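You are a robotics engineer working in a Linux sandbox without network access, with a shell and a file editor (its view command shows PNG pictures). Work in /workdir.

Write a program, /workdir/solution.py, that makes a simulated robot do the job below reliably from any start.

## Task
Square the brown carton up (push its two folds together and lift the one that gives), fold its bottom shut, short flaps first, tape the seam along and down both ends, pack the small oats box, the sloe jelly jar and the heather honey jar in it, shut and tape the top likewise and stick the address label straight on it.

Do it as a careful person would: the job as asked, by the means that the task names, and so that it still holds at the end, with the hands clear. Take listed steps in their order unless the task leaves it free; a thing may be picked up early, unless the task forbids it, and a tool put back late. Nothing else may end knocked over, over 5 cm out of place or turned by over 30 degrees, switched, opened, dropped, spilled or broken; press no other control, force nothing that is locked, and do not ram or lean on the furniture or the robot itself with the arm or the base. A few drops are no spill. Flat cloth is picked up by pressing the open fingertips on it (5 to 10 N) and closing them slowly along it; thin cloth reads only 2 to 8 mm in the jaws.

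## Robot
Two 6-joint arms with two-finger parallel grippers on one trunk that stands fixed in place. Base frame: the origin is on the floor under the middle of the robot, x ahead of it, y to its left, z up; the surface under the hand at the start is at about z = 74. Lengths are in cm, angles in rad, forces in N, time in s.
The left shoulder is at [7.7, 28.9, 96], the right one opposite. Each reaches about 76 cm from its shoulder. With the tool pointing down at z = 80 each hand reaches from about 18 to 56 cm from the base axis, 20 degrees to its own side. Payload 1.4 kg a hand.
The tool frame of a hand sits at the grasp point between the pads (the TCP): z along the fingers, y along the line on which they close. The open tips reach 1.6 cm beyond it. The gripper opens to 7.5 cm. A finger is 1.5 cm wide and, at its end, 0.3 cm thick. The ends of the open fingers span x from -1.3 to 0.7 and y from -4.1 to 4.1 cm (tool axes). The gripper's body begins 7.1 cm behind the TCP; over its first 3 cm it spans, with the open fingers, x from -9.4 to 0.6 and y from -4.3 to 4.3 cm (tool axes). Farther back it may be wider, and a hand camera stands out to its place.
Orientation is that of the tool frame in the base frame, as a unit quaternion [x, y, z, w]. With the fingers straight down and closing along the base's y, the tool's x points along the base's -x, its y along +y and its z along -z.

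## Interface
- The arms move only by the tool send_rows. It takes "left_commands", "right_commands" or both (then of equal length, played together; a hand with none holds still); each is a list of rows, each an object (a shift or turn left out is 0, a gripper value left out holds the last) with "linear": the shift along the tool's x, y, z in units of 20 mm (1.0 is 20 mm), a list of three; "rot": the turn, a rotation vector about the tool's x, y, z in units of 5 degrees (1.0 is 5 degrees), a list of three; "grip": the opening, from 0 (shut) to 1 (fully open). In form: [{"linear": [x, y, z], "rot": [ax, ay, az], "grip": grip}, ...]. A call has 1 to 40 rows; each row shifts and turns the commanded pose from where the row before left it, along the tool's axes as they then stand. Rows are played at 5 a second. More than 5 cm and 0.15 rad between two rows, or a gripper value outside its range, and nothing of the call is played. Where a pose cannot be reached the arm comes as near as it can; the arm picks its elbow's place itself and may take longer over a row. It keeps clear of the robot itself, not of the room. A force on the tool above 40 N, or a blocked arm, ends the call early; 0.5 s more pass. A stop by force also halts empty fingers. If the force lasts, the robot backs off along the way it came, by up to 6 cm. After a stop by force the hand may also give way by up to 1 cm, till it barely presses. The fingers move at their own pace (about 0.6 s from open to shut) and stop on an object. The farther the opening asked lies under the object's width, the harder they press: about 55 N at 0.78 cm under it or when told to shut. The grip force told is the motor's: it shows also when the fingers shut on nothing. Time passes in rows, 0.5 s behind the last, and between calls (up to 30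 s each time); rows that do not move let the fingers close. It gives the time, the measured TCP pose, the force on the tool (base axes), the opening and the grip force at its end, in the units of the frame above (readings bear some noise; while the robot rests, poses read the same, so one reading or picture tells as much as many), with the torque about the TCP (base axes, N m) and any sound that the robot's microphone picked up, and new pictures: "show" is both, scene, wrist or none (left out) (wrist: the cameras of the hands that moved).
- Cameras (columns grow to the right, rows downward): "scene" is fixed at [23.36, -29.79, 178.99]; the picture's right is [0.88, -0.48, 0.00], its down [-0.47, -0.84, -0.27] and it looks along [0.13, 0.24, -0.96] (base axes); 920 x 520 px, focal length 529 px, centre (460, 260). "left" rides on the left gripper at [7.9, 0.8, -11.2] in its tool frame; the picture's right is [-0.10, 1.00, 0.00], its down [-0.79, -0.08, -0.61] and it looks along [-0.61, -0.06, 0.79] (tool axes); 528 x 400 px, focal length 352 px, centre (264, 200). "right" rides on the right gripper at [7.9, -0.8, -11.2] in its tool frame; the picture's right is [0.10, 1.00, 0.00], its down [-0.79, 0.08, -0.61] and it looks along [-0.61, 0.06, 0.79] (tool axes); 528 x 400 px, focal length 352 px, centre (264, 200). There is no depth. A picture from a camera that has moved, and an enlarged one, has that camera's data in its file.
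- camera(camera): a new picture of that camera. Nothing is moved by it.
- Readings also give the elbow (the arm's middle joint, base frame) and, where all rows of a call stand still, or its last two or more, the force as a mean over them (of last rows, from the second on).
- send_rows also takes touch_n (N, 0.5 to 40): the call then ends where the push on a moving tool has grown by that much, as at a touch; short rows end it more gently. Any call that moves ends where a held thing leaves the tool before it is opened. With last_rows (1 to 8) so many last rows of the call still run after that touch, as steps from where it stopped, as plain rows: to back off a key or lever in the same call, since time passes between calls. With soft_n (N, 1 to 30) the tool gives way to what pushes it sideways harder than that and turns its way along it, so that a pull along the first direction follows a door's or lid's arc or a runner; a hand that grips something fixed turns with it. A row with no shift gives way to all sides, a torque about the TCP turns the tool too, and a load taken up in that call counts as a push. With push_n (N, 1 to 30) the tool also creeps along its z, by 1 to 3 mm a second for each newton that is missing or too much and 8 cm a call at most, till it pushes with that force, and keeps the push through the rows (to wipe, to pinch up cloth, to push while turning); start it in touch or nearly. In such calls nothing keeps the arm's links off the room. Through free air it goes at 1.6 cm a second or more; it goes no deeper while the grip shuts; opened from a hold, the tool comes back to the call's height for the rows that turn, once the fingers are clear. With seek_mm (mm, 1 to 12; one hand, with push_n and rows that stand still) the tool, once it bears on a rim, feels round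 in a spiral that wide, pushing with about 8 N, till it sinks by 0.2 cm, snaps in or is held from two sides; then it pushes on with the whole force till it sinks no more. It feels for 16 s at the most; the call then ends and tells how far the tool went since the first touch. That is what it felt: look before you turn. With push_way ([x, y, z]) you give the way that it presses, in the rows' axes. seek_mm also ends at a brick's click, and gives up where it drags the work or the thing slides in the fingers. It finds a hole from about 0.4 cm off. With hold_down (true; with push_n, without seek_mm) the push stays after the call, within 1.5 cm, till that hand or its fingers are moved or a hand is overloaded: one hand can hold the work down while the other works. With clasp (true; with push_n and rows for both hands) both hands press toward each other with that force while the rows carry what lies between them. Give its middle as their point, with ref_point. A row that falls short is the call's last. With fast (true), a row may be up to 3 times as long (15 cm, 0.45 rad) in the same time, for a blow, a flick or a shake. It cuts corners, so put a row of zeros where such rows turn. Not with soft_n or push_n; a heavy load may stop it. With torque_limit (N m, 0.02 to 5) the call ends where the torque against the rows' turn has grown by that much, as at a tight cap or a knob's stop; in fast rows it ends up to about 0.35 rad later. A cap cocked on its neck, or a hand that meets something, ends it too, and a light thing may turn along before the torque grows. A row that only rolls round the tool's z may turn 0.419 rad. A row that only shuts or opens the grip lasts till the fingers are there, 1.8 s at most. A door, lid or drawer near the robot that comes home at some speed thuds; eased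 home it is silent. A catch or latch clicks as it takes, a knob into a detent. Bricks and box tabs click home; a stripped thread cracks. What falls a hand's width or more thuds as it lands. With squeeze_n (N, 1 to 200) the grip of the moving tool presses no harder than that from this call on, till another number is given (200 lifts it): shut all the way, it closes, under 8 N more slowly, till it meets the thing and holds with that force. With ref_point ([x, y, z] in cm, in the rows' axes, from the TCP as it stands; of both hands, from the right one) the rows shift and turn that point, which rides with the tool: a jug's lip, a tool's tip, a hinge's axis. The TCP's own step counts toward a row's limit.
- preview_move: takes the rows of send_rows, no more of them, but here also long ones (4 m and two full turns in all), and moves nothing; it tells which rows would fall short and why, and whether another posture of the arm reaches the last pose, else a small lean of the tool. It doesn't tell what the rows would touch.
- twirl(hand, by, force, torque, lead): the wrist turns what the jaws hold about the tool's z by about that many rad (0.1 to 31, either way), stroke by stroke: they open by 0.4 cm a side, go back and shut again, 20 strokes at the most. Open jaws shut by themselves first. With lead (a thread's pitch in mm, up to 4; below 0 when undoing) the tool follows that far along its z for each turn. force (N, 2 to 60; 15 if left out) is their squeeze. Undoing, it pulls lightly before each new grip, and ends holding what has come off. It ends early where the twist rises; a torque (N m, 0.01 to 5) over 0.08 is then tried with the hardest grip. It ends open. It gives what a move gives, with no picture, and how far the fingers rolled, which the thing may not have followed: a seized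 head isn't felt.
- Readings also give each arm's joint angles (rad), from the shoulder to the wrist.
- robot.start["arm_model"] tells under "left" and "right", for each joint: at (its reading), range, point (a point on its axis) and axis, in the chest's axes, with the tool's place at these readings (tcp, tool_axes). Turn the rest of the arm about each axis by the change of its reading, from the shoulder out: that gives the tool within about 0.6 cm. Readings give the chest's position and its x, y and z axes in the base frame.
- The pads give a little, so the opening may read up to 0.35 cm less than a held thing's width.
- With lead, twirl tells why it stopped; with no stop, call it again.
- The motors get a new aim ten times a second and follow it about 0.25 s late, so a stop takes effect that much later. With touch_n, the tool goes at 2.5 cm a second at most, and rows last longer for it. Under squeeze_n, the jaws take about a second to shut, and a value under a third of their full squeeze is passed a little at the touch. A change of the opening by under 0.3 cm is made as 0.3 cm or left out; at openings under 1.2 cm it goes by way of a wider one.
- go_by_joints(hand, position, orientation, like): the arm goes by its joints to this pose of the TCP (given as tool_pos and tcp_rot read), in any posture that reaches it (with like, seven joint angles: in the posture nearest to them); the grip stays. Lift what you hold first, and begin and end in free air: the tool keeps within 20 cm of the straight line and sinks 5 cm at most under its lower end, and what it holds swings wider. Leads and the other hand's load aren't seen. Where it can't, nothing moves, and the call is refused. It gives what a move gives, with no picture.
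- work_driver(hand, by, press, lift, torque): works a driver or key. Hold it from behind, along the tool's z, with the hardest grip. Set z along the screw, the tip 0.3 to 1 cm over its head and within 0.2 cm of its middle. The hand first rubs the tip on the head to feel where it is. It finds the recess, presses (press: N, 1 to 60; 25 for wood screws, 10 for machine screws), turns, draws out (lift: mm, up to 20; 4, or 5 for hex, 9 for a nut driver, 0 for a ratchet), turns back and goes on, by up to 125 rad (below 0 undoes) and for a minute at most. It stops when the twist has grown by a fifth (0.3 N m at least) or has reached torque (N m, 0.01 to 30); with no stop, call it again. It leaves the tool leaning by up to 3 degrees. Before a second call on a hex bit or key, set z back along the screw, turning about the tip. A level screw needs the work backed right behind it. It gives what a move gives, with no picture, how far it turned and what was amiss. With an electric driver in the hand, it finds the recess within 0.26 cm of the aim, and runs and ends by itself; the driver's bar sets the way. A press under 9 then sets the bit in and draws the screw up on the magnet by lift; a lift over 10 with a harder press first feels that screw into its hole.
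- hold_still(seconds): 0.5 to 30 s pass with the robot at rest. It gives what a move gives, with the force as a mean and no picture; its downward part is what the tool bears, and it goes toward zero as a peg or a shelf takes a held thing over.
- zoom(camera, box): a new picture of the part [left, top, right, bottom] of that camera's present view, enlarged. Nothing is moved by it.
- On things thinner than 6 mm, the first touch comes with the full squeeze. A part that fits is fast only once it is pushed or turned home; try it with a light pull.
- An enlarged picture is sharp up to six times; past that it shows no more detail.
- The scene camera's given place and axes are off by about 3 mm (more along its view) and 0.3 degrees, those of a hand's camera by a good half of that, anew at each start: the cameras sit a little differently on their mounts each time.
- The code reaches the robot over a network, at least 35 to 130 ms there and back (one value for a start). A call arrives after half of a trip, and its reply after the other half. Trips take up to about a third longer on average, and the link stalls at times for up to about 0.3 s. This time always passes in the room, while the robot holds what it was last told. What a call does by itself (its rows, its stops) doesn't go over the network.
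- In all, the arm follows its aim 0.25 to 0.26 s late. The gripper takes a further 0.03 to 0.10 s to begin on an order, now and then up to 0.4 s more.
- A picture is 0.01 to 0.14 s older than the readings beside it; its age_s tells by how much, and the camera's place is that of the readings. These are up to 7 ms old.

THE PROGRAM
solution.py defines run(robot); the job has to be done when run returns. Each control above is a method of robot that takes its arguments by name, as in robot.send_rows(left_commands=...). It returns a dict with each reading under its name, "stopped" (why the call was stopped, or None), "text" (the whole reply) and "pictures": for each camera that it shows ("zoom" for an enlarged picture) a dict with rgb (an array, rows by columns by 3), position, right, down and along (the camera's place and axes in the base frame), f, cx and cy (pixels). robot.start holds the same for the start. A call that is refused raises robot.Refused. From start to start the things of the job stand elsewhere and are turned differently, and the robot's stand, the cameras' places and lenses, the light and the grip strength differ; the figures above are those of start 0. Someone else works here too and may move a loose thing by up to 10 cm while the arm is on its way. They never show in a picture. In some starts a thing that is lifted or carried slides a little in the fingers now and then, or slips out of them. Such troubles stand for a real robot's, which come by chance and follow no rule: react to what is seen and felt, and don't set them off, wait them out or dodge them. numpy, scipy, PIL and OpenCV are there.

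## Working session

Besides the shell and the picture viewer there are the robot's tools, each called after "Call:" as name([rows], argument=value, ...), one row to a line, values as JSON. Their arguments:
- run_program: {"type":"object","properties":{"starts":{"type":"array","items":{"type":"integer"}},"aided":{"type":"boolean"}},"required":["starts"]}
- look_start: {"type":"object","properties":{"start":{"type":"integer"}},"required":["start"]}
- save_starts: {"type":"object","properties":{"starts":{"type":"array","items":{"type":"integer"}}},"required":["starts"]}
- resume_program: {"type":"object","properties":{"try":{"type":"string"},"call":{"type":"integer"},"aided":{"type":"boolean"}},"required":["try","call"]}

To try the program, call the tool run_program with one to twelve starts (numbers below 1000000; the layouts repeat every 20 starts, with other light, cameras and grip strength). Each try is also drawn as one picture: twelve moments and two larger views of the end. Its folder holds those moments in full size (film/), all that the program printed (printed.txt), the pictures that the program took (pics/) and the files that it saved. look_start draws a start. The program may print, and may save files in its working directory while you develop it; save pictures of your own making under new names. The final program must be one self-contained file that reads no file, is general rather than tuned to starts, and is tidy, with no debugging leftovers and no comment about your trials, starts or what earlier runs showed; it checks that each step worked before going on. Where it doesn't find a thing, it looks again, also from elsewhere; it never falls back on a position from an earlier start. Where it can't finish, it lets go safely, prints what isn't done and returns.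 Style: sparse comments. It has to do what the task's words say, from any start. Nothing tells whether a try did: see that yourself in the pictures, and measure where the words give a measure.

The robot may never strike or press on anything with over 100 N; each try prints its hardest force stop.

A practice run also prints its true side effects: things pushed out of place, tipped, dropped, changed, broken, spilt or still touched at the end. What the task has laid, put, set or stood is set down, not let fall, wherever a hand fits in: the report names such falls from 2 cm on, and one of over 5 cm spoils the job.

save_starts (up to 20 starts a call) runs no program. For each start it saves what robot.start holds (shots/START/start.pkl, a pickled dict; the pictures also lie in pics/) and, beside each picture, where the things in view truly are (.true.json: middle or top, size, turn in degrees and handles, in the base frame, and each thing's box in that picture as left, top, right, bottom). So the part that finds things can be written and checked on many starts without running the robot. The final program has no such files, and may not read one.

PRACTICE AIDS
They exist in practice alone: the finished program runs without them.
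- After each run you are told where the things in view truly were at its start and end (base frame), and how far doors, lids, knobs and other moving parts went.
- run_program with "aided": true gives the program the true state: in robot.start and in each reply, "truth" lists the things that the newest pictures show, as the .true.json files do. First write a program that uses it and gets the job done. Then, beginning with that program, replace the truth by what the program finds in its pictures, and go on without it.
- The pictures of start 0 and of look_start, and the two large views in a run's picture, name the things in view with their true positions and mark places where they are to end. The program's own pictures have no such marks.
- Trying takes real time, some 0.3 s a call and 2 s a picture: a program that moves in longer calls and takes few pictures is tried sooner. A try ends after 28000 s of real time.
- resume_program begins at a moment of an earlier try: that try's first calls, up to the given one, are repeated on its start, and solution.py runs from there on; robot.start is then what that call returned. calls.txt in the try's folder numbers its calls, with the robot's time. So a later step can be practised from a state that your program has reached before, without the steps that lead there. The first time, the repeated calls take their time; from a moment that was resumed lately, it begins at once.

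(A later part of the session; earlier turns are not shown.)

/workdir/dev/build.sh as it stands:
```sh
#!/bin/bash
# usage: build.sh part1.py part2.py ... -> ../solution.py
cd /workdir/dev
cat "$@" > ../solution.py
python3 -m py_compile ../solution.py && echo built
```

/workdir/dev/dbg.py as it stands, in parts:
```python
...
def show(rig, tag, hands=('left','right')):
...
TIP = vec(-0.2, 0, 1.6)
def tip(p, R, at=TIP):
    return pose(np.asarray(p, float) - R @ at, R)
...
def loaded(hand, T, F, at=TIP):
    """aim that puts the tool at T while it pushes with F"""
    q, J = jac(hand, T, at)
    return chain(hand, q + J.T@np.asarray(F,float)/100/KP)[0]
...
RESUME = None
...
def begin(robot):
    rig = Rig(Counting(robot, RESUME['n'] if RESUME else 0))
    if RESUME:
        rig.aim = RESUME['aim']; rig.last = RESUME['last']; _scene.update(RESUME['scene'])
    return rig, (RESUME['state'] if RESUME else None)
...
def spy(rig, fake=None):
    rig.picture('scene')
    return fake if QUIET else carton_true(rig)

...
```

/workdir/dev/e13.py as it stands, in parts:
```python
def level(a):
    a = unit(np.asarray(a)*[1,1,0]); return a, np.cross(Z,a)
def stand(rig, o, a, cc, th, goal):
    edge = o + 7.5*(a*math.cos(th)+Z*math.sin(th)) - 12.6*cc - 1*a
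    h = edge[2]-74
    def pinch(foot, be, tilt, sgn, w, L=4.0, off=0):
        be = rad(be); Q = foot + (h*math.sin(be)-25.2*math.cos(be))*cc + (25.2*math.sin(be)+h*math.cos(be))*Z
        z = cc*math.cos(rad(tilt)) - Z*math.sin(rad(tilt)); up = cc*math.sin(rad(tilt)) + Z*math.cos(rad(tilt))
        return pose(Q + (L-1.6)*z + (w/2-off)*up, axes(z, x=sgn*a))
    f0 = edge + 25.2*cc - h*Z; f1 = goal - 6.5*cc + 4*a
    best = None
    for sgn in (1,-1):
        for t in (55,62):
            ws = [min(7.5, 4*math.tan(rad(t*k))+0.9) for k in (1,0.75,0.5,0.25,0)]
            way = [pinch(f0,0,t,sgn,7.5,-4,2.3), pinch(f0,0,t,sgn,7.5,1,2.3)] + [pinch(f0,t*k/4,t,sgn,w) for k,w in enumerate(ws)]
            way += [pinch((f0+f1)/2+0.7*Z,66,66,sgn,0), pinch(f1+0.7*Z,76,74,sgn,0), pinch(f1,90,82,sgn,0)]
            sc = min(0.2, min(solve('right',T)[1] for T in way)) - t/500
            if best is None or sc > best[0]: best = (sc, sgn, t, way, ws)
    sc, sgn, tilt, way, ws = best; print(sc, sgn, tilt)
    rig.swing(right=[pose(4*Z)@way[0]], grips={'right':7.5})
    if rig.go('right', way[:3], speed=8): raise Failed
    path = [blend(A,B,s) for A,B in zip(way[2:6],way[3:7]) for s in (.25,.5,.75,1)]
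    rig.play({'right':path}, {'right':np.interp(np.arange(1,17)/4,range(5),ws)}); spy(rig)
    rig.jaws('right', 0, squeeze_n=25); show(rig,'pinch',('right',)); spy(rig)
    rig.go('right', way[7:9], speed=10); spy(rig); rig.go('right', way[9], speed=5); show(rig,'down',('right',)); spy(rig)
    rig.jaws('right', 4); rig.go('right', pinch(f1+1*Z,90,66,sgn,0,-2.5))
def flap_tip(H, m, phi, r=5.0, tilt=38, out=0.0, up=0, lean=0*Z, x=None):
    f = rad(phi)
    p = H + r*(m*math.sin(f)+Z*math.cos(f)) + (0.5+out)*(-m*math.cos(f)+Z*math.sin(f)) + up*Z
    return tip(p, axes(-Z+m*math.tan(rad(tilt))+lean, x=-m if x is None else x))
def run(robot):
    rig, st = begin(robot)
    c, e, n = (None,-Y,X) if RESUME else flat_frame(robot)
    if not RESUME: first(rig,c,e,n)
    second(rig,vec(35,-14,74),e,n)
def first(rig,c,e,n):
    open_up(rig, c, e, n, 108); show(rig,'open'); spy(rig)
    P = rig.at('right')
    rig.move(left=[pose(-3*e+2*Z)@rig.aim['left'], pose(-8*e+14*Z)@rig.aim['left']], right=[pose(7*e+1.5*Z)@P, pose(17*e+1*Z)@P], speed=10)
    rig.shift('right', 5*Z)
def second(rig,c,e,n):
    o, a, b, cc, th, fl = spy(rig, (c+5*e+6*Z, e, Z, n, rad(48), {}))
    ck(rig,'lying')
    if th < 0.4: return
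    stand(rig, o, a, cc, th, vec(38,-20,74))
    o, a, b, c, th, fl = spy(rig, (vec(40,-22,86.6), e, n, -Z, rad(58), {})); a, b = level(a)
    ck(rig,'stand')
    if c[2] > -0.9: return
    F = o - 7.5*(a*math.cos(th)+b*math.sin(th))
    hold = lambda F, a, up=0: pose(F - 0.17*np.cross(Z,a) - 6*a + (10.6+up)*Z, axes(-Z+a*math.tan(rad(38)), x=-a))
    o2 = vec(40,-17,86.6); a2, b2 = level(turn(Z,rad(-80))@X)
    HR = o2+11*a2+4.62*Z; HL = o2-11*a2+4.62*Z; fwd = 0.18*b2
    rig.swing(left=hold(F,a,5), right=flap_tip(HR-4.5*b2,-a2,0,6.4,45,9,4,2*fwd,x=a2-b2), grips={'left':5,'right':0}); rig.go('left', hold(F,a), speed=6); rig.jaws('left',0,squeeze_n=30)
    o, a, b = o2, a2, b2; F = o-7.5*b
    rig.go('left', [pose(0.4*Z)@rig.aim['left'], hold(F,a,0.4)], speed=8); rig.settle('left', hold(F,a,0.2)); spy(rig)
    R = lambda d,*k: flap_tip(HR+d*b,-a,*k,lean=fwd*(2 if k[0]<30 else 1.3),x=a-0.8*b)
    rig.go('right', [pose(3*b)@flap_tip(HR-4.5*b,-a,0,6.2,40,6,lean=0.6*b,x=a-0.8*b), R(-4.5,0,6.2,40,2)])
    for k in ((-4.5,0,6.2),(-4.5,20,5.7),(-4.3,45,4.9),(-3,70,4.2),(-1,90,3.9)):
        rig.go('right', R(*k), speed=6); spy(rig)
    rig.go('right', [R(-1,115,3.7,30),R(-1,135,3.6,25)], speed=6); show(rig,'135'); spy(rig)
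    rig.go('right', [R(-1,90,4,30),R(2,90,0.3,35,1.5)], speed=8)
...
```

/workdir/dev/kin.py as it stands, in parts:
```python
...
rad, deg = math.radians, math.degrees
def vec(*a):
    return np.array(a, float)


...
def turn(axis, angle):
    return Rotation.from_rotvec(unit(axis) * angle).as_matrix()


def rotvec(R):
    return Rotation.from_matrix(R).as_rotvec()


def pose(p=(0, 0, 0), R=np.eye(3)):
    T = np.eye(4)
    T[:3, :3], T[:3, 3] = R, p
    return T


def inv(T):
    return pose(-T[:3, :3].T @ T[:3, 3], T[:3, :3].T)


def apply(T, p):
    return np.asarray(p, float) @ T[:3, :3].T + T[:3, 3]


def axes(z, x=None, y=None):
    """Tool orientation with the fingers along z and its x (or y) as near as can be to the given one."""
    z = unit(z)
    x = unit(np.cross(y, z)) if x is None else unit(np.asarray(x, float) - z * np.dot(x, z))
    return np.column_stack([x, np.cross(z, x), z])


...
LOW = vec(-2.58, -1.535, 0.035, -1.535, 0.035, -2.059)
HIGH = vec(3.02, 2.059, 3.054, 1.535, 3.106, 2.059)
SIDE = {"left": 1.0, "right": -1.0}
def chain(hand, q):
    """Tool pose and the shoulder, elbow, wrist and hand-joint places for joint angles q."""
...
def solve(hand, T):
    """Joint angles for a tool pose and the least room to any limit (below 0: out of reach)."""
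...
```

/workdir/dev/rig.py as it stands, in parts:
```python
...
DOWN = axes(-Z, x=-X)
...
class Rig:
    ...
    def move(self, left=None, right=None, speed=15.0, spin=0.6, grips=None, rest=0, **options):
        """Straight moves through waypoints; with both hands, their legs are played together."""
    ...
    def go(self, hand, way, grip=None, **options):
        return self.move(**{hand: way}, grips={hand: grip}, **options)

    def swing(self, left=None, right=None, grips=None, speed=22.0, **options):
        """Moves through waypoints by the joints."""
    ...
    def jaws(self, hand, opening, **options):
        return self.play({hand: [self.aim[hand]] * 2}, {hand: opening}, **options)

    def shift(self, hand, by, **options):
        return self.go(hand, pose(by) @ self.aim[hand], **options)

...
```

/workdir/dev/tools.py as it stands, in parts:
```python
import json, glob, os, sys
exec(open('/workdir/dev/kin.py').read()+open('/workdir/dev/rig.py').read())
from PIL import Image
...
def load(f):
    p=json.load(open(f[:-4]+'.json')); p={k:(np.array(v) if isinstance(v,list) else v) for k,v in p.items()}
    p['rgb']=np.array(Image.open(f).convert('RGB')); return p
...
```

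Call:
run_program(starts=[18])

```text
start 18: the program ran to its end; ended at 3 s after 6 calls; force stops 0; side effects: none; picture: runs/032_start18/film.png
truly, at the start (base frame, cm): brown carton middle [35.8, -14.1, 74.2], turned -90.0 degrees; small oats box middle [36.4, 14.4, 75.8], turned -87.0 degrees; brown carton inside top [31.3, -14.1, 81.8], turned -90.0 degrees; sloe jelly jar middle [28.1, 10.5, 77.1], turned -88.0 degrees; heather honey jar middle [25.6, 23.6, 77.1], turned 91.0 degrees; address label middle [51.6, 17.3, 81.5], turned -62.0 degrees; brown carton left bottom flap middle [27.3, -10.6, 74.8], turned to 0.0 degrees (shut 90.0, open 0.0); brown carton left wall middle [35.8, -10.6, 74.8], turned to 2.0 degrees (shut 90.0, open 0.0); brown carton front bottom flap middle [26.9, -14.1, 74.2], turned to 0.0 degrees (shut 90.0, open 0.0); brown carton left top flap middle [44.3, -10.6, 74.8], turned to 0.0 degrees (shut 90.0, open 0.0); brown carton front top flap middle [44.7, -14.1, 74.2], turned to 0.0 degrees (shut 90.0, open 0.0); brown carton back bottom flap middle [27.0, -29.1, 75.1], turned to 0.0 degrees (shut 90.0, open 0.0); brown carton back wall middle [35.9, -29.1, 75.1], turned to 178.0 degrees (shut 90.0, open 0.0); brown carton back top flap middle [44.7, -29.1, 75.1], turned to 0.0 degrees (shut 90.0, open 0.0); label feeder middle [53.9, 18.5, 77.7], turned -62.0 degrees; carton leaflet middle [68.9, -29.4, 87.3], turned -89.0 degrees
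truly, at the end (base frame, cm): brown carton middle [35.8, -14.1, 74.2], turned -90.0 degrees; small oats box middle [36.4, 14.4, 75.8], turned -87.0 degrees; brown carton inside top [31.3, -14.1, 81.8], turned -90.0 degrees; sloe jelly jar middle [28.1, 10.5, 77.1], turned -88.0 degrees; heather honey jar middle [25.6, 23.6, 77.1], turned 91.0 degrees; address label middle [51.6, 17.3, 81.5], turned -62.0 degrees; brown carton left bottom flap middle [27.3, -10.6, 74.8], turned to 0.0 degrees (shut 90.0, open 0.0); brown carton left wall middle [35.8, -10.6, 74.8], turned to 2.0 degrees (shut 90.0, open 0.0); brown carton front bottom flap middle [26.9, -14.1, 74.2], turned to 0.0 degrees (shut 90.0, open 0.0); brown carton left top flap middle [44.3, -10.6, 74.8], turned to 0.0 degrees (shut 90.0, open 0.0); brown carton front top flap middle [44.7, -14.1, 74.2], turned to 0.0 degrees (shut 90.0, open 0.0); brown carton back bottom flap middle [27.0, -29.1, 75.1], turned to 0.0 degrees (shut 90.0, open 0.0); brown carton back wall middle [35.9, -29.1, 75.1], turned to 178.0 degrees (shut 90.0, open 0.0); brown carton back top flap middle [44.7, -29.1, 75.1], turned to 0.0 degrees (shut 90.0, open 0.0); label feeder middle [53.9, 18.5, 77.7], turned -62.0 degrees; carton leaflet middle [68.9, -29.4, 87.3], turned -89.0 degrees
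truly, parts that move: brown carton left bottom flap turns from 90 (shut) to 0 (open) degrees: 0 at the start, 0 to 0 on the way, 0 at the end; brown carton left wall turns from 90 (shut) to 0 (open) degrees: 2 at the start, 2 to 2 on the way, 2 at the end; brown carton front bottom flap turns from 90 (shut) to 0 (open) degrees: 0 at the start, 0 to 0 on the way, 0 at the end; brown carton left top flap turns from 90 (shut) to 0 (open) degrees: 0 at the start, 0 to 0 on the way, 0 at the end; brown carton front top flap turns from 90 (shut) to 0 (open) degrees: 0 at the start, 0 to 0 on the way, 0 at the end; brown carton back bottom flap turns from 90 (shut) to 0 (open) degrees: 0 at the start, 0 to 0 on the way, 0 at the end; brown carton back wall turns from 90 (shut) to 0 (open) degrees: 178 at the start, 178 to 178 on the way, 178 at the end; brown carton back top flap turns from 90 (shut) to 0 (open) degrees: 0 at the start, 0 to 0 on the way, 0 at the end
55 86 1 right hand would fall short: row 15, 16, 17, 18, 19, 20, 21, 22, 23, 24, 25, 26 (row 15: the arm would meet the robot's body; short by 1.0 cm and 0.0 rad; no clear posture reaches the last pose from here)
55 86 -1 right hand would fall short: row 14, 15, 16, 17, 18, 19, 20, 21, 22, 23, 24, 25, 26 (row 14: joint 6 at its end (1 is at the shoulder); short by 1.0 cm and 0.0 rad; no clear posture reaches the last pose from here)
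55 90 1 right hand would fall short: row 19, 20, 21, 22, 23, 24, 25, 26 (row 19: the arm would meet the robot's body; short by 0.8 cm and 0.0 rad; no clear posture reaches the last pose from here)
90 80 1 right hand would fall short: row 15, 16, 17, 18, 19, 20, 21, 22, 23, 24, 25, 26 (row 15: the arm would meet the robot's body; short by 0.8 cm and 0.0 rad; no clear posture reaches the last pose from here)
90 80 -1 right hand would fall short: row 15, 16, 17, 18, 19, 20, 21, 22, 23, 24, 25, 26 (row 15: the arm would meet the robot's body; short by 0.7 cm and 0.0 rad; no clear posture reaches the last pose from here)
dict_keys(['stopped', 'text', 'right hand would fall short'])
```

```bash
cd /workdir/dev; cat > e14.py <<'E'
import re
def preview(rig, hand, path):
    path = [rig.aim[hand]] + list(path); rows = []
    for A, B in zip(path, path[1:]):
        s = inv(A) @ B
        rows.append({"linear": (s[:3,3]/2).tolist(), "rot": (rotvec(s[:3,:3])/rad(5)).tolist()})
    return rig.robot.preview_move(**{hand+'_commands': rows})
def run(robot):
    rig, st = begin(robot)
    rig.swing(left=chain('left',vec(-0.15,-0.3,1.75,1.3,1.3,-1.45))[0], grips={'left':0})
    rig.go('right', pose(vec(36,-25,96),DOWN))
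    out = []; rs = np.random.RandomState(0)
    for w in (7.5, 0):
        rig.jaws('right', w); k = 0
        while k < 150:
            y, z = rs.uniform(-50,10), rs.uniform(76,100)
            R = Rotation.from_rotvec(np.r_[rs.uniform(-0.8,0.8,2),0]).as_matrix() @ turn(Z, rs.uniform(-2.2,2.2)) @ DOWN
            path = [pose(vec(x,y,z),R) for x in np.arange(38,8,-0.8)]
            path = [T for T in path]
            ok = [solve('right',T)[1] > 0.03 for T in path]
            n = ok.index(False) if False in ok else len(ok)
            if n < 18: continue
            k += 1
            r = preview(rig,'right',path[:n]); out.append((w, path[:n], r['text']))
    pickle.dump(out, open('probe.pkl','wb'))
E
./build.sh kin.py rig.py dbg.py e14.py
```

```text
built
```

Call:
run_program(starts=[18], aided=true)

```text
start 18: the program ran to its end; ended at 25 s after 304 calls; force stops 0; side effects: none; picture: runs/033_start18/film.png
truly, at the start (base frame, cm): brown carton middle [35.8, -14.1, 74.2], turned -90.0 degrees; small oats box middle [36.4, 14.4, 75.8], turned -87.0 degrees; brown carton inside top [31.3, -14.1, 81.8], turned -90.0 degrees; sloe jelly jar middle [28.1, 10.5, 77.1], turned -88.0 degrees; heather honey jar middle [25.6, 23.6, 77.1], turned 91.0 degrees; address label middle [51.6, 17.3, 81.5], turned -62.0 degrees; brown carton left bottom flap middle [27.3, -10.6, 74.8], turned to 0.0 degrees (shut 90.0, open 0.0); brown carton left wall middle [35.8, -10.6, 74.8], turned to 2.0 degrees (shut 90.0, open 0.0); brown carton front bottom flap middle [26.9, -14.1, 74.2], turned to 0.0 degrees (shut 90.0, open 0.0); brown carton left top flap middle [44.3, -10.6, 74.8], turned to 0.0 degrees (shut 90.0, open 0.0); brown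 carton front top flap middle [44.7, -14.1, 74.2], turned to 0.0 degrees (shut 90.0, open 0.0); brown carton back bottom flap middle [27.0, -29.1, 75.1], turned to 0.0 degrees (shut 90.0, open 0.0); brown carton back wall middle [35.9, -29.1, 75.1], turned to 178.0 degrees (shut 90.0, open 0.0); brown carton back top flap middle [44.7, -29.1, 75.1], turned to 0.0 degrees (shut 90.0, open 0.0); label feeder middle [53.9, 18.5, 77.7], turned -62.0 degrees; carton leaflet middle [68.9, -29.4, 87.3], turned -89.0 degrees
truly, at the end (base frame, cm): brown carton middle [35.8, -14.1, 74.2], turned -90.0 degrees; small oats box middle [36.4, 14.4, 75.8], turned -87.0 degrees; brown carton inside top [31.3, -14.1, 81.8], turned -90.0 degrees; sloe jelly jar middle [28.1, 10.5, 77.1], turned -88.0 degrees; heather honey jar middle [25.6, 23.6, 77.1], turned 91.0 degrees; address label middle [51.6, 17.3, 81.5], turned -62.0 degrees; brown carton back wall middle [35.9, -29.1, 75.1], turned to 178.0 degrees (shut 90.0, open 0.0); brown carton back bottom flap middle [27.0, -29.1, 75.1], turned to 0.0 degrees (shut 90.0, open 0.0); brown carton back top flap middle [44.7, -29.1, 75.1], turned to 0.0 degrees (shut 90.0, open 0.0); brown carton left wall middle [35.8, -10.6, 74.8], turned to 2.0 degrees (shut 90.0, open 0.0); brown carton front bottom flap middle [26.9, -14.1, 74.2], turned to 0.0 degrees (shut 90.0, open 0.0); brown carton front top flap middle [44.7, -14.1, 74.2], turned to 0.0 degrees (shut 90.0, open 0.0); brown carton left bottom flap middle [27.3, -10.6, 74.8], turned to 0.0 degrees (shut 90.0, open 0.0); brown carton left top flap middle [44.3, -10.6, 74.8], turned to 0.0 degrees (shut 90.0, open 0.0); carton leaflet middle [68.9, -29.4, 87.3], turned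 -89.0 degrees; red tape gun middle [40.3, -56.8, 76.9], turned 19.0 degrees
truly, parts that move: brown carton left bottom flap turns from 90 (shut) to 0 (open) degrees: 0 at the start, 0 to 0 on the way, 0 at the end; brown carton left wall turns from 90 (shut) to 0 (open) degrees: 2 at the start, 2 to 2 on the way, 2 at the end; brown carton front bottom flap turns from 90 (shut) to 0 (open) degrees: 0 at the start, 0 to 0 on the way, 0 at the end; brown carton left top flap turns from 90 (shut) to 0 (open) degrees: 0 at the start, 0 to 0 on the way, 0 at the end; brown carton front top flap turns from 90 (shut) to 0 (open) degrees: 0 at the start, 0 to 0 on the way, 0 at the end; brown carton back bottom flap turns from 90 (shut) to 0 (open) degrees: 0 at the start, 0 to 0 on the way, 0 at the end; brown carton back wall turns from 90 (shut) to 0 (open) degrees: 178 at the start, 178 to 178 on the way, 178 at the end; brown carton back top flap turns from 90 (shut) to 0 (open) degrees: 0 at the start, 0 to 0 on the way, 0 at the end
```

```bash
cd /workdir/dev; cat > body.py <<'E'


# ---------------------------------------------------------------- the arm as a cloud of balls

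FINGER = vec((-0.3, 0.15, 1.2, 0.4), (-0.3, 0.3, 0.0, 0.6), (-1.8, 0.3, -0.4, 0.6), (-0.2, 0.6, -1.8, 0.8), (-2.2, 0.6, -2.2, 0.8),
             (-4.2, 0.7, -2.4, 0.8), (-0.6, 1.2, -4.0, 1.2), (-3.4, 1.2, -4.4, 1.2), (-6.2, 1.2, -4.2, 1.2),
             (-0.9, 1.6, -6.0, 1.6), (-4.4, 1.6, -6.0, 1.6), (-7.9, 1.6, -6.0, 1.6))
PALM = vec(*[(x, y, -7.9, 1.3) for x in (-8.4, -4.4, -0.4) for y in (-3.3, 0, 3.3)],
           *[(-4.4, 0, z, 3.0) for z in (-10.5, -13.5, -16.7)], (1.5, 0, -12.5, 1.5), (5, 0, -13, 1.5), (8.6, 0, -12.1, 2.2))


def balls(hand, T, opening=0.0, q=None):
    """Centres and radii of balls that stand in for the hand and the arm."""
    one = FINGER + vec(0, opening / 2, 0, 0)
    local = np.vstack([one, one * vec(1, -1, 1, 1), PALM])
    _, elbow, wrist, joint = chain(hand, solve(hand, T)[0] if q is None else q)[1]
    links = [(wrist + joint) / 2] + [wrist + s * (elbow - wrist) for s in (0, 0.2, 0.4, 0.6, 0.8, 1)]
    return np.vstack([apply(T, local[:, :3]), links]), np.r_[local[:, 3], [3.6] * len(links)]
E
cat > /tmp/fit.py <<'E'
import pickle,re,sys
exec(open('/workdir/dev/kin.py').read()+open('/workdir/dev/body.py').read())
out=pickle.load(open('/workdir/runs/033_start18/probe.pkl','rb'))
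import collections
print(collections.Counter(re.sub(r'[\d., ]+',' ',t)[:110] for w,p,t in out))
rows=[]
for w,p,t in out:
    m=re.search(r'\(row (\d+): ([^;]*);',t)
    k=int(m.group(1))-1 if m else None
    if m and 'body' not in m.group(2): continue
    rows.append((w,p,k))
def sd(P,x0,z0,z1,yy):
    d=np.stack([P[:,0]-x0, np.abs(P[:,1])-yy, np.maximum(z0-P[:,2],P[:,2]-z1)],1)
    return np.linalg.norm(np.maximum(d,0),axis=1)+np.minimum(d.max(1),0)
B=[(balls('right',p[k] if k is not None else p[-1],w),k is not None,p[k if k is not None else -1],w) for w,p,k in rows if k!=0]
from scipy.optimize import least_squares
def res(x):
    r=[]
    for (P,R),hit,T,w in B:
        d=(sd(P,*x)-R).min()
        r.append(d+0.4 if hit else min(d,0))
    return np.array(r)
s=least_squares(res,[17,86,90,45],loss='soft_l1',f_scale=0.5)
print(s.x, len(B), sum(b[1] for b in B)); r=res(s.x); print(np.percentile(r,[0,2,10,50,90,98,100]))
for ri,((P,R),hit,T,w) in zip(r,B):
    if abs(ri)>1.5:
        i=np.argmin(sd(P,*s.x)-R); j=np.argmin(np.hypot(P[:,0],P[:,1])-R)
        print('%.1f'%ri,hit,w,np.round(T[:3,3]),i,np.round(P[i]),j,np.round(P[j]),R[j])
E
python3 /tmp/fit.py | head -70
```

```text
Counter({"right hand would fall short: row (row : the arm would meet the robot's body; short by cm and rad; no clear pos": 223, 'every row is in reach': 71, "right hand would fall short: row (row : the arm would meet the robot's body; short by cm and rad; another post": 4, 'right hand would fall short: row (row : joint at its end ( is at the shoulder); short by cm and rad; no clear ': 1, "right hand would fall short: row (row : the arm can't take that pose from this posture; short by cm and rad; a": 1})
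[26.08119779 95.79041004 92.88739332 48.16319532] 298 227
[-1.66558118 -1.29643253 -0.8010289   0.          1.09936234  3.16664462
  5.80214378]
-1.6 True 7.5 [ 19. -12.  79.] 39 [ 23. -24.  94.] 38 [ 11. -17.  91.] 2.2
3.6 True 7.5 [ 21. -32. 100.] 11 [ 12. -26.  98.] 40 [ 11. -23. 117.] 3.6
3.0 True 7.5 [ 16. -13.  79.] 40 [ 32. -22.  93.] 0 [17. -9. 81.] 0.4
-1.7 True 7.5 [ 31. -35.  77.] 41 [ 20. -23.  94.] 40 [ 18. -24.  90.] 3.6
1.8 True 7.5 [ 12. -20.  97.] 12 [ 11. -24.  95.] 38 [  2. -19. 108.] 2.2
4.8 True 7.5 [ 11. -37.  99.] 12 [  7. -39.  98.] 45 [  7.  -8. 107.] 3.6
2.5 True 7.5 [ 15. -20.  97.] 0 [ 12. -18.  95.] 11 [  9. -15. 105.] 1.6
2.4 True 7.5 [ 20. -29.  79.] 39 [ 31. -40.  93.] 12 [ 17. -28.  80.] 0.4
1.8 True 7.5 [ 24. -17.  96.] 38 [ 13. -26.  97.] 9 [ 18. -16. 102.] 1.6
5.8 True 7.5 [ 10.  10. 100.] 0 [10. 14. 99.] 41 [  4.   3. 123.] 3.6
3.4 True 7.5 [ 12.   9. 100.] 0 [10. 10. 96.] 39 [  2.  -1. 113.] 3.6
1.6 True 7.5 [ 19. -34.  94.] 14 [ 22. -31.  94.] 44 [ -0. -30. 119.] 3.6
-1.5 True 0 [23.  8. 77.] 39 [17. -2. 95.] 41 [ 15.  -6. 101.] 3.6
1.6 True 0 [ 24. -43.  93.] 15 [ 22. -43.  95.] 45 [ -7. -21. 116.] 3.6
2.0 True 0 [ 13. -13.  96.] 0 [ 14. -12.  95.] 40 [  1. -10. 115.] 3.6
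1.5 True 0 [ 13. -35.  93.] 15 [ 13. -36.  95.] 45 [ -3. -21. 118.] 3.6
1.5 True 0 [ 19. -33.  95.] 1 [ 19. -32.  95.] 38 [  8. -28. 104.] 2.2
3.2 True 0 [ 20. -24.  97.] 0 [ 20. -25.  96.] 40 [ 12. -13. 116.] 3.6
1.5 True 0 [ 21. -17.  94.] 1 [ 21. -16.  94.] 32 [ 19. -19. 102.] 1.3
3.2 True 0 [ 11. -13.  97.] 0 [ 11. -13.  96.] 40 [  2.  -8. 119.] 3.6
5.6 True 0 [ 18. -33.  99.] 12 [ 19. -33.  99.] 38 [  5. -26. 103.] 2.2
2.9 True 0 [12.  8. 98.] 38 [-1.  1. 98.] 37 [  0.   0. 101.] 1.5
1.6 True 0 [ 16. -29.  95.] 0 [ 16. -30.  94.] 38 [ 13. -18. 105.] 2.2
2.1 True 0 [ 14. -40.  96.] 0 [ 15. -41.  95.] 39 [ 10. -27. 111.] 3.6
```

```bash
cd /workdir/dev; cat > /tmp/fit2.py <<'E'
exec(open('/tmp/fit.py').read().split('B=[')[0].replace('print(coll','(coll'))
S=8
im=np.full((60*S,3*50*S,3),255,np.uint8)
for w,p,k in rows:
    for T in (p[:k] if k is not None else p):
        P,R=balls('right',T,w)
        for c,r in zip(P,R):
            j=0 if c[1]<-36 else 1 if c[1]<-14 else 2
            if -10<c[0]<38: cv2.circle(im,(int((c[0]+10+50*j)*S),int((132-c[2])*S)),int(r*S),(200,200,200),-1)
for j in range(3):
  for x in range(0,40,10): cv2.line(im,((x+10+50*j)*S,0),((x+10+50*j)*S,60*S),(255,0,0),1); cv2.putText(im,str(x),((x+10+50*j)*S,12),0,0.4,(0,0,0))
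for z in range(80,130,10): cv2.line(im,(0,(132-z)*S),(150*S,(132-z)*S),(255,0,0),1); cv2.putText(im,str(z),(0,(132-z)*S),0,0.4,(0,0,0))
cv2.imwrite('/workdir/pics/z.jpg',im)
E
python3 /tmp/fit2.py
```

```text
(no output)
```

View /workdir/pics/z.jpg

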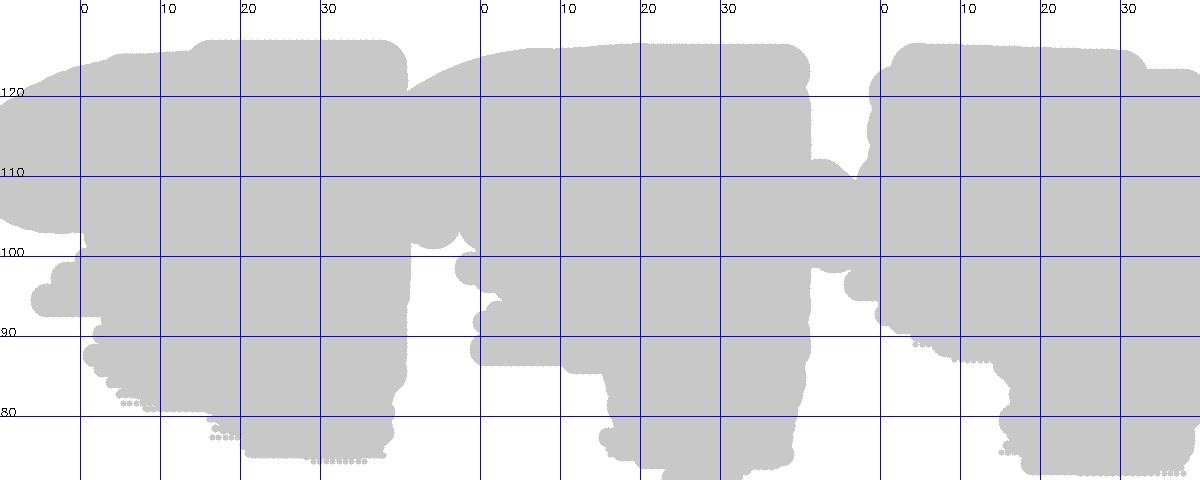

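```bash
cd /workdir/dev; cat > /tmp/fit3.py <<'E'
exec(open('/tmp/fit.py').read().split('B=[')[0].replace('print(coll','(coll'))
from scipy.optimize import least_squares
B=[]
for w,p,k in rows:
    if k==0: continue
    for T,hit in ([(p[k],1),(p[k-1],0)] if k is not None else [(p[-1],0)]):
        q=solve('right',T)[0]; B.append((balls('right',T,w),hit,T,w,chain('right',q)[1],q))
def seg(P,a,b):
    t=np.clip((P-a)@(b-a)/((b-a)@(b-a)),0,1); return np.linalg.norm(P-a-t[:,None]*(b-a),axis=1)
def ds(x,P,R,ch):
    return [(sd(P,x[0],0,x[1],x[2])-R).min(), (seg(P[:-5],ch[0],ch[1])-x[3]-R[:-5]).min(), (seg(P[:-3],vec(6,-30,80),vec(6,-30,x[5]))-x[4]-R[:-3]).min(),(seg(P,vec(x[6],0,80),vec(x[6],0,170))-x[7]-R).min()]
def res(x):
    return np.array([(max(min(ds(x,P,R,ch)),0) if hit else min(min(ds(x,P,R,ch)),0)) for (P,R),hit,T,w,ch,q in B])
s=least_squares(res,[15,86,38,5,6,98,-5,3],loss='soft_l1',f_scale=0.5)
print(s.x); r=res(s.x); print(np.percentile(r,[0,2,10,50,90,98,100]))
for ri,((P,R),hit,T,w,ch,q) in zip(r,B):
    if abs(ri)>2.5: print('%.1f'%ri,hit,w,np.round(T[:3,3]),np.round(ds(s.x,P,R,ch),1),np.round(q,1))
E
python3 /tmp/fit3.py | head -60
```

```text
[15.91879519 85.42898804 73.72325596  4.12476773  2.72458017 98.51056178
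  4.3617     -1.35530145]
[-4.95989626 -1.14495147 -0.13023934  0.          0.14295288  0.7656502
  3.37907395]
-4.2 0 7.5 [  8. -49.  84.] [-4.2  4.9  8.5 35.4] [-1.6  0.2  2.3  0.9  1.2 -0.4]
-3.2 0 7.5 [ 16. -50.  81.] [-3.2 12.6 15.3 44.1] [-1.3  0.6  2.   1.3  1.1 -2. ]
-4.4 0 0 [ 20. -43.  79.] [-4.4 11.5 13.4 36.4] [-1.1  0.3  2.4  0.8  1.  -1.9]
-5.0 0 0 [  8. -50.  82.] [-5.   7.  12.4 42.3] [-1.5  0.5  2.   1.   1.6  0.2]
3.4 1 0 [ 13. -13.  96.] [9.1 3.4 8.1 5.3] [ 1.8 -0.2  2.3  1.1  2.2 -0.3]
-3.6 0 0 [ 20. -43.  82.] [-3.6  2.9  5.7 39. ] [-1.4  0.4  2.4  0.6  0.8  0.1]
```

```bash
cd /workdir/dev; cat lay.py tools.py mont.py| cut -c1-220
```

```text
exec(open('/workdir/dev/tools.py').read())
import pickle
def survey(s):
    d=glob.glob(f'/workdir/runs/01[45]_start{s}')[0]
    T={}
    for c in ['scene','left','right']:
        for t in json.load(open(f'/workdir/shots/{s}/pics/000_{c}.true.json'))['things']: T[t['name']]=t
    for l in pickle.load(open(d+'/log.pkl','rb')):
        for t in l['truth']: T[t['name']]=t
    P={c:load(sorted(glob.glob(d+f'/pics/*_{c}.png'))[-1]) for c in ('scene','left','right')}
    return T,P
if __name__=='__main__':
    ims=[]
    for s in range(20):
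        T,P=survey(s)
        F=pose((0,0,74),np.column_stack([-Y,X,Z]))
        im=ortho(P['scene'],F,(-45,85),(0,90),k=3.4,grid=10)
        cv2.putText(im,str(s),(5,40),0,1,(255,0,0),2)
        ims.append(im)
        g=T.get('red tape gun'); l=T.get('carton leaflet')
        print(s,'gun',g and (g['handles'][0][:2],g['yaw']),'leaf',l and (l['centre'][:2],l['yaw']))
    save(np.vstack([np.hstack(ims[i:i+4]) for i in range(0,20,4)]))
import json, glob, os, sys
exec(open('/workdir/dev/kin.py').read()+open('/workdir/dev/rig.py').read())
from PIL import Image
np.set_printoptions(precision=2, suppress=True, linewidth=160)
def load(f):
    p=json.load(open(f[:-4]+'.json')); p={k:(np.array(v) if isinstance(v,list) else v) for k,v in p.items()}
    p['rgb']=np.array(Image.open(f).convert('RGB')); return p
def latest():
    return sorted(glob.glob('/workdir/runs/*'),key=lambda s:int(os.path.basename(s).split('_')[0]))[-1]
def ortho(p,T,ur,vr,k=20,grid=2):
    us=np.arange(ur[0],ur[1],1/k); vs=np.arange(vr[1],vr[0],-1/k)
    U,V=np.meshgrid(us,vs)
    uv=project(p,apply(T,np.stack([U,V,0*U],-1))).astype(np.float32)-0.5
    im=cv2.remap(p['rgb'],uv[...,0],uv[...,1],cv2.INTER_CUBIC)
    if grid:
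        o=im.copy()
        for u in np.arange(math.ceil(ur[0]/grid)*grid,ur[1],grid):
            x=int(round((u-ur[0])*k)); cv2.line(o,(x,0),(x,o.shape[0]),(0,255,0),1); cv2.putText(im,f'{u:g}',(x+2,12),0,0.4,(255,255,0));cv2.putText(o,f'{u:g}',(x+2,12),0,0.4,(255,255,0))
        for v in np.arange(math.ceil(vr[0]/grid)*grid,vr[1],grid):
            y=int(round((vr[1]-v)*k)); cv2.line(o,(0,y),(o.shape[1],y),(0,255,0),1); cv2.putText(im,f'{v:g}',(2,y-2),0,0.4,(255,255,0));cv2.putText(o,f'{v:g}',(2,y-2),0,0.4,(255,255,0))
        im=cv2.addWeighted(im,0.7,o,0.3,0)
    return im
def save(im,name='z'):
    Image.fromarray(im).save(f'/workdir/pics/{name}.jpg',quality=90)
import sys, glob, os
from PIL import Image, ImageDraw
# mont.py out cols width files...
out, cols, w = sys.argv[1], int(sys.argv[2]), int(sys.argv[3])
fs = sys.argv[4:]
ims = [Image.open(f).convert('RGB') for f in fs]
h = max(int(i.height * w / i.width) for i in ims if i.width/i.height>1.5) if any(i.width/i.height>1.5 for i in ims) else max(int(i.height * w / i.width) for i in ims)
M = Image.new('RGB', (cols * w, h * ((len(ims) + cols - 1) // cols)))
for k, (i, f) in enumerate(zip(ims, fs)):
    s = min(w / i.width, h / i.height)
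    i = i.resize((int(i.width * s), int(i.height * s)), Image.LANCZOS)
    d = ImageDraw.Draw(i); d.rectangle([0,0,7*len(os.path.basename(f)),12],fill=(0,0,0)); d.text((2, 0), os.path.basename(f)[:-4], fill=(255, 255, 0))
    M.paste(i, ((k % cols) * w, (k // cols) * h))
M.save(f'/workdir/pics/{out}.jpg', quality=88)
print(M.size)
```

```bash
cd /workdir/dev; python3 lay.py | tr -d '[]()' | paste - - 
```

```text
0 gun 37.8, -59.8, -5.0 leaf None	1 gun 34.9, -65.3, -11.0 leaf 71.9, -32.1, -77.0
2 gun 30.8, -59.7, 24.0 leaf 67.3, -13.8, -94.0	3 gun 42.8, -58.1, 23.0 leaf None
4 gun 33.8, -67.7, 31.0 leaf 67.5, -23.6, -76.0	5 gun 31.0, -68.5, 15.0 leaf 63.5, -31.6, -90.0
6 gun 30.3, -54.8, 18.0 leaf None	7 gun 35.7, -57.9, 24.0 leaf None
8 gun None leaf None	9 gun 40.7, -68.8, 31.0 leaf None
10 gun 29.6, -66.8, 2.0 leaf 63.1, -34.4, -92.0	11 gun 34.9, -44.6, 12.0 leaf None
12 gun None leaf None	13 gun 35.8, -63.9, 11.0 leaf 74.1, -27.2, -85.0
14 gun 45.8, -61.5, 10.0 leaf None	15 gun 39.9, -65.5, 19.0 leaf None
16 gun None leaf None	17 gun 35.8, -71.4, 10.0 leaf None
18 gun 32.1, -61.5, 19.0 leaf 68.9, -29.4, -89.0	19 gun 40.8, -66.4, 10.0 leaf None
```

View /workdir/pics/z.jpg

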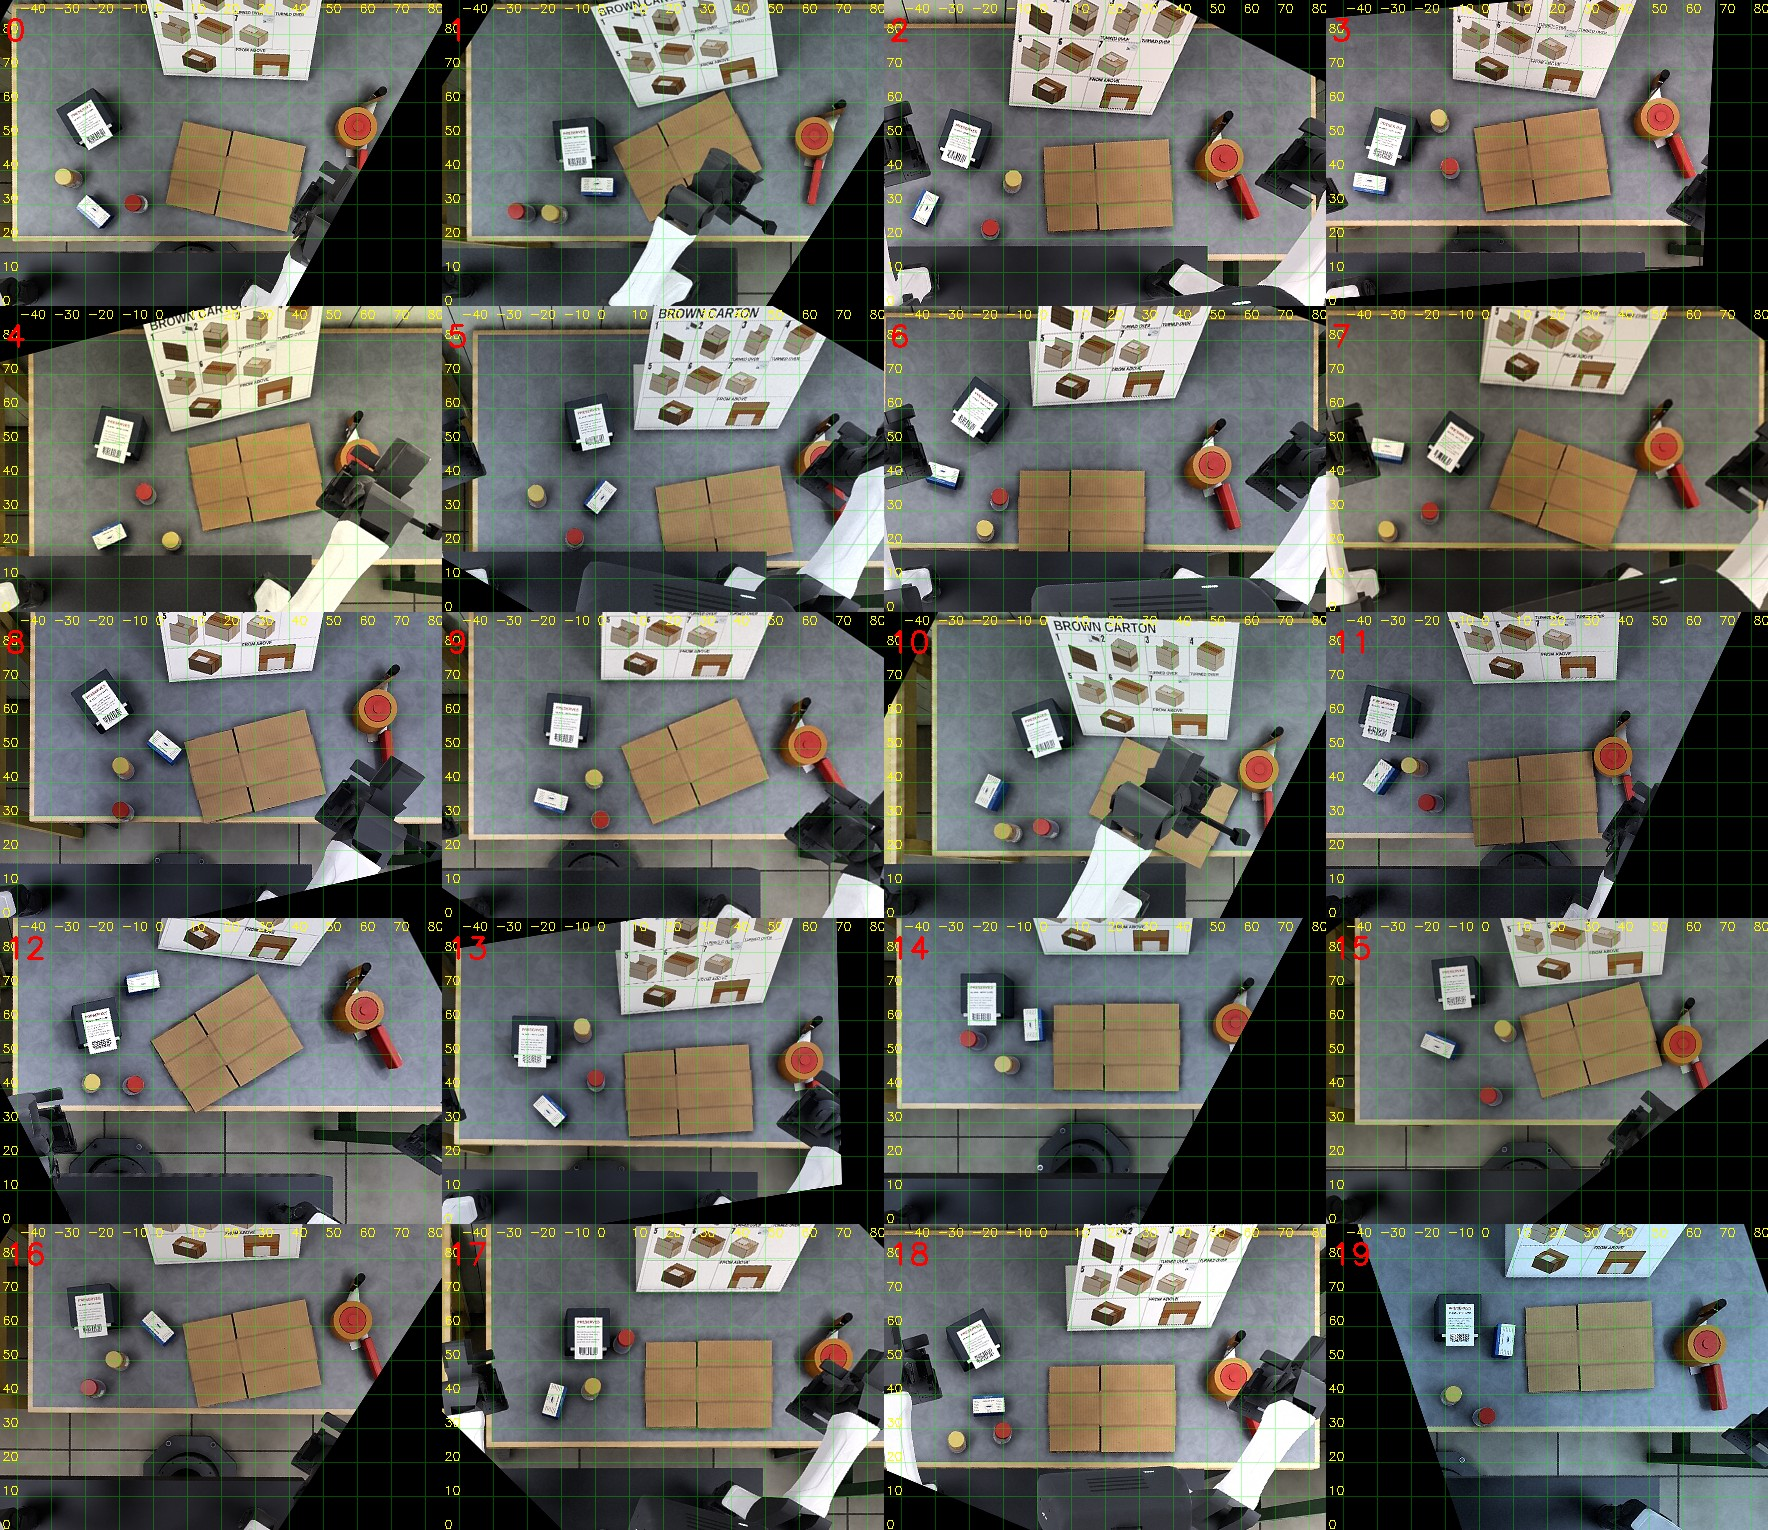

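```bash
cd /workdir/dev; python3 - <<'E'
s=open('e13.py').read()
s=s.replace("for t in (55,62):","for t in (45,55):").replace("66,66,sgn","62,62,sgn")
s=s.replace('''    if not RESUME: first(rig,c,e,n)
''','''    if not RESUME:
        e2, n2 = level(turn(Z,rad(-72))@X); c2 = vec(38,-12,74)
        drag(rig,c,e,n,c2,e2,n2)
        o, e, b, n, th, fl = spy(rig,(c2+7.5*e2,e2,Z,n2,0,{})); e, n = level(e); c = o-7.5*e; c[2] = 74
        first(rig,c,e,n)
''')
s=s.replace("def first(",'''def drag(rig,c,e,n,c2,e2,n2):
    def at(s, up, F=0):
        ee, nn = level(e+(e2-e)*s); cc = c+(c2-c)*s
        return {h: loaded(h, tip(cc+d*ee+up*Z, axes(-Z+k*ee+0.1*nn, x=-nn)), -F*Z) for h,d,k in (('left',-4,0.35),('right',19,-0.1))}
    rig.swing(**at(0,6), grips={'left':0,'right':0})
    rig.move(**at(0,2)); rig.move(**at(0,0.9,6), speed=6); show(rig,'press')
    W = [at(s,0.9,6) for s in np.linspace(0,1,6)]
    rig.move(**{h:[w[h] for w in W] for h in SIDE}, speed=6); show(rig,'dragged')
    rig.move(**at(1,6))
def first(''')
s=s.replace("vec(38,-20,74))","vec(41,-18,74))").replace("o2 = vec(40,-17,86.6)","o2 = vec(42,-15,86.6)")
s=s.replace("axes(-Z+m*math.tan(rad(tilt))+lean","axes(-Z+m*math.tan(rad(tilt))+lean")
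s=s.replace("HR-4.5*b2,-a2,0,6.4,45,9,4,2*fwd","HR-4.5*b2,-a2,0,6.4,45,6,3,3*fwd")
open('e13.py','w').write(s)
E
./build.sh kin.py rig.py dbg.py e_open.py e13.py; python3 mock.py 7
```

```text
built
MOCK call 1 left room 0.02 [0.78 1.23 0.58 1.1  1.31 0.48] [ 39.5 -12.3  81.5]
h 0.24999999999997158
MOCK call 18 right room -0.05 [-0.17  0.75  1.11  1.59  0.98 -0.57] [ 41.6 -28.9  93.5]
0.08042467613185154 -1 55
MOCK call 33 right room 0.02 [-0.41  0.36  1.36  1.52  0.73 -1.28] [ 40.1 -34.2 101.5]
mock time 92 calls 78
```

```bash
cd /workdir/dev; cat >> dbg.py <<'E'

def ease(hand, T, at=TIP, spare=0.06):
    """The pose nearest to T that the arm can take, with the point `at` of the tool in the same place."""
    q, room = solve(hand, T)
    if room >= spare: return T
    lo, hi = LOW + spare, HIGH - spare
    lo[2] = 0.62
    def miss(q):
        A = chain(hand, q)[0]
        return np.r_[apply(A, at) - apply(T, at), 0.5*rotvec(A[:3,:3].T @ T[:3,:3])]
    return chain(hand, least_squares(miss, np.clip(q, lo+1e-3, hi-1e-3), bounds=(lo, hi)).x)[0]
E
python3 - <<'E'
s=open('/workdir/dev/e13.py').read()
s=s.replace("right=[pose(7*e+1.5*Z)@P, pose(17*e+1*Z)@P]","right=[pose(7*e+1.5*Z)@P, ease('right',pose(17*e+1*Z)@P)]").replace("rig.shift('right', 5*Z)","rig.go('right', ease('right',pose(5*Z)@rig.aim['right']))")
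s=s.replace("rig.go('right', pinch(f1+1*Z,90,66,sgn,0,-2.5))","rig.go('right', ease('right',pinch(f1+1*Z,90,66,sgn,0,-2.5)))")
open('/workdir/dev/e13.py','w').write(s)
E
./build.sh kin.py rig.py dbg.py e_open.py e13.py; python3 mock.py 7
```

```text
built
MOCK call 1 left room 0.02 [0.78 1.23 0.58 1.1  1.31 0.48] [ 39.5 -12.3  81.5]
h 0.24999999999997158
0.08042467613185154 -1 55
MOCK call 33 right room 0.02 [-0.41  0.36  1.36  1.52  0.73 -1.28] [ 40.1 -34.2 101.5]
mock time 92 calls 78
```

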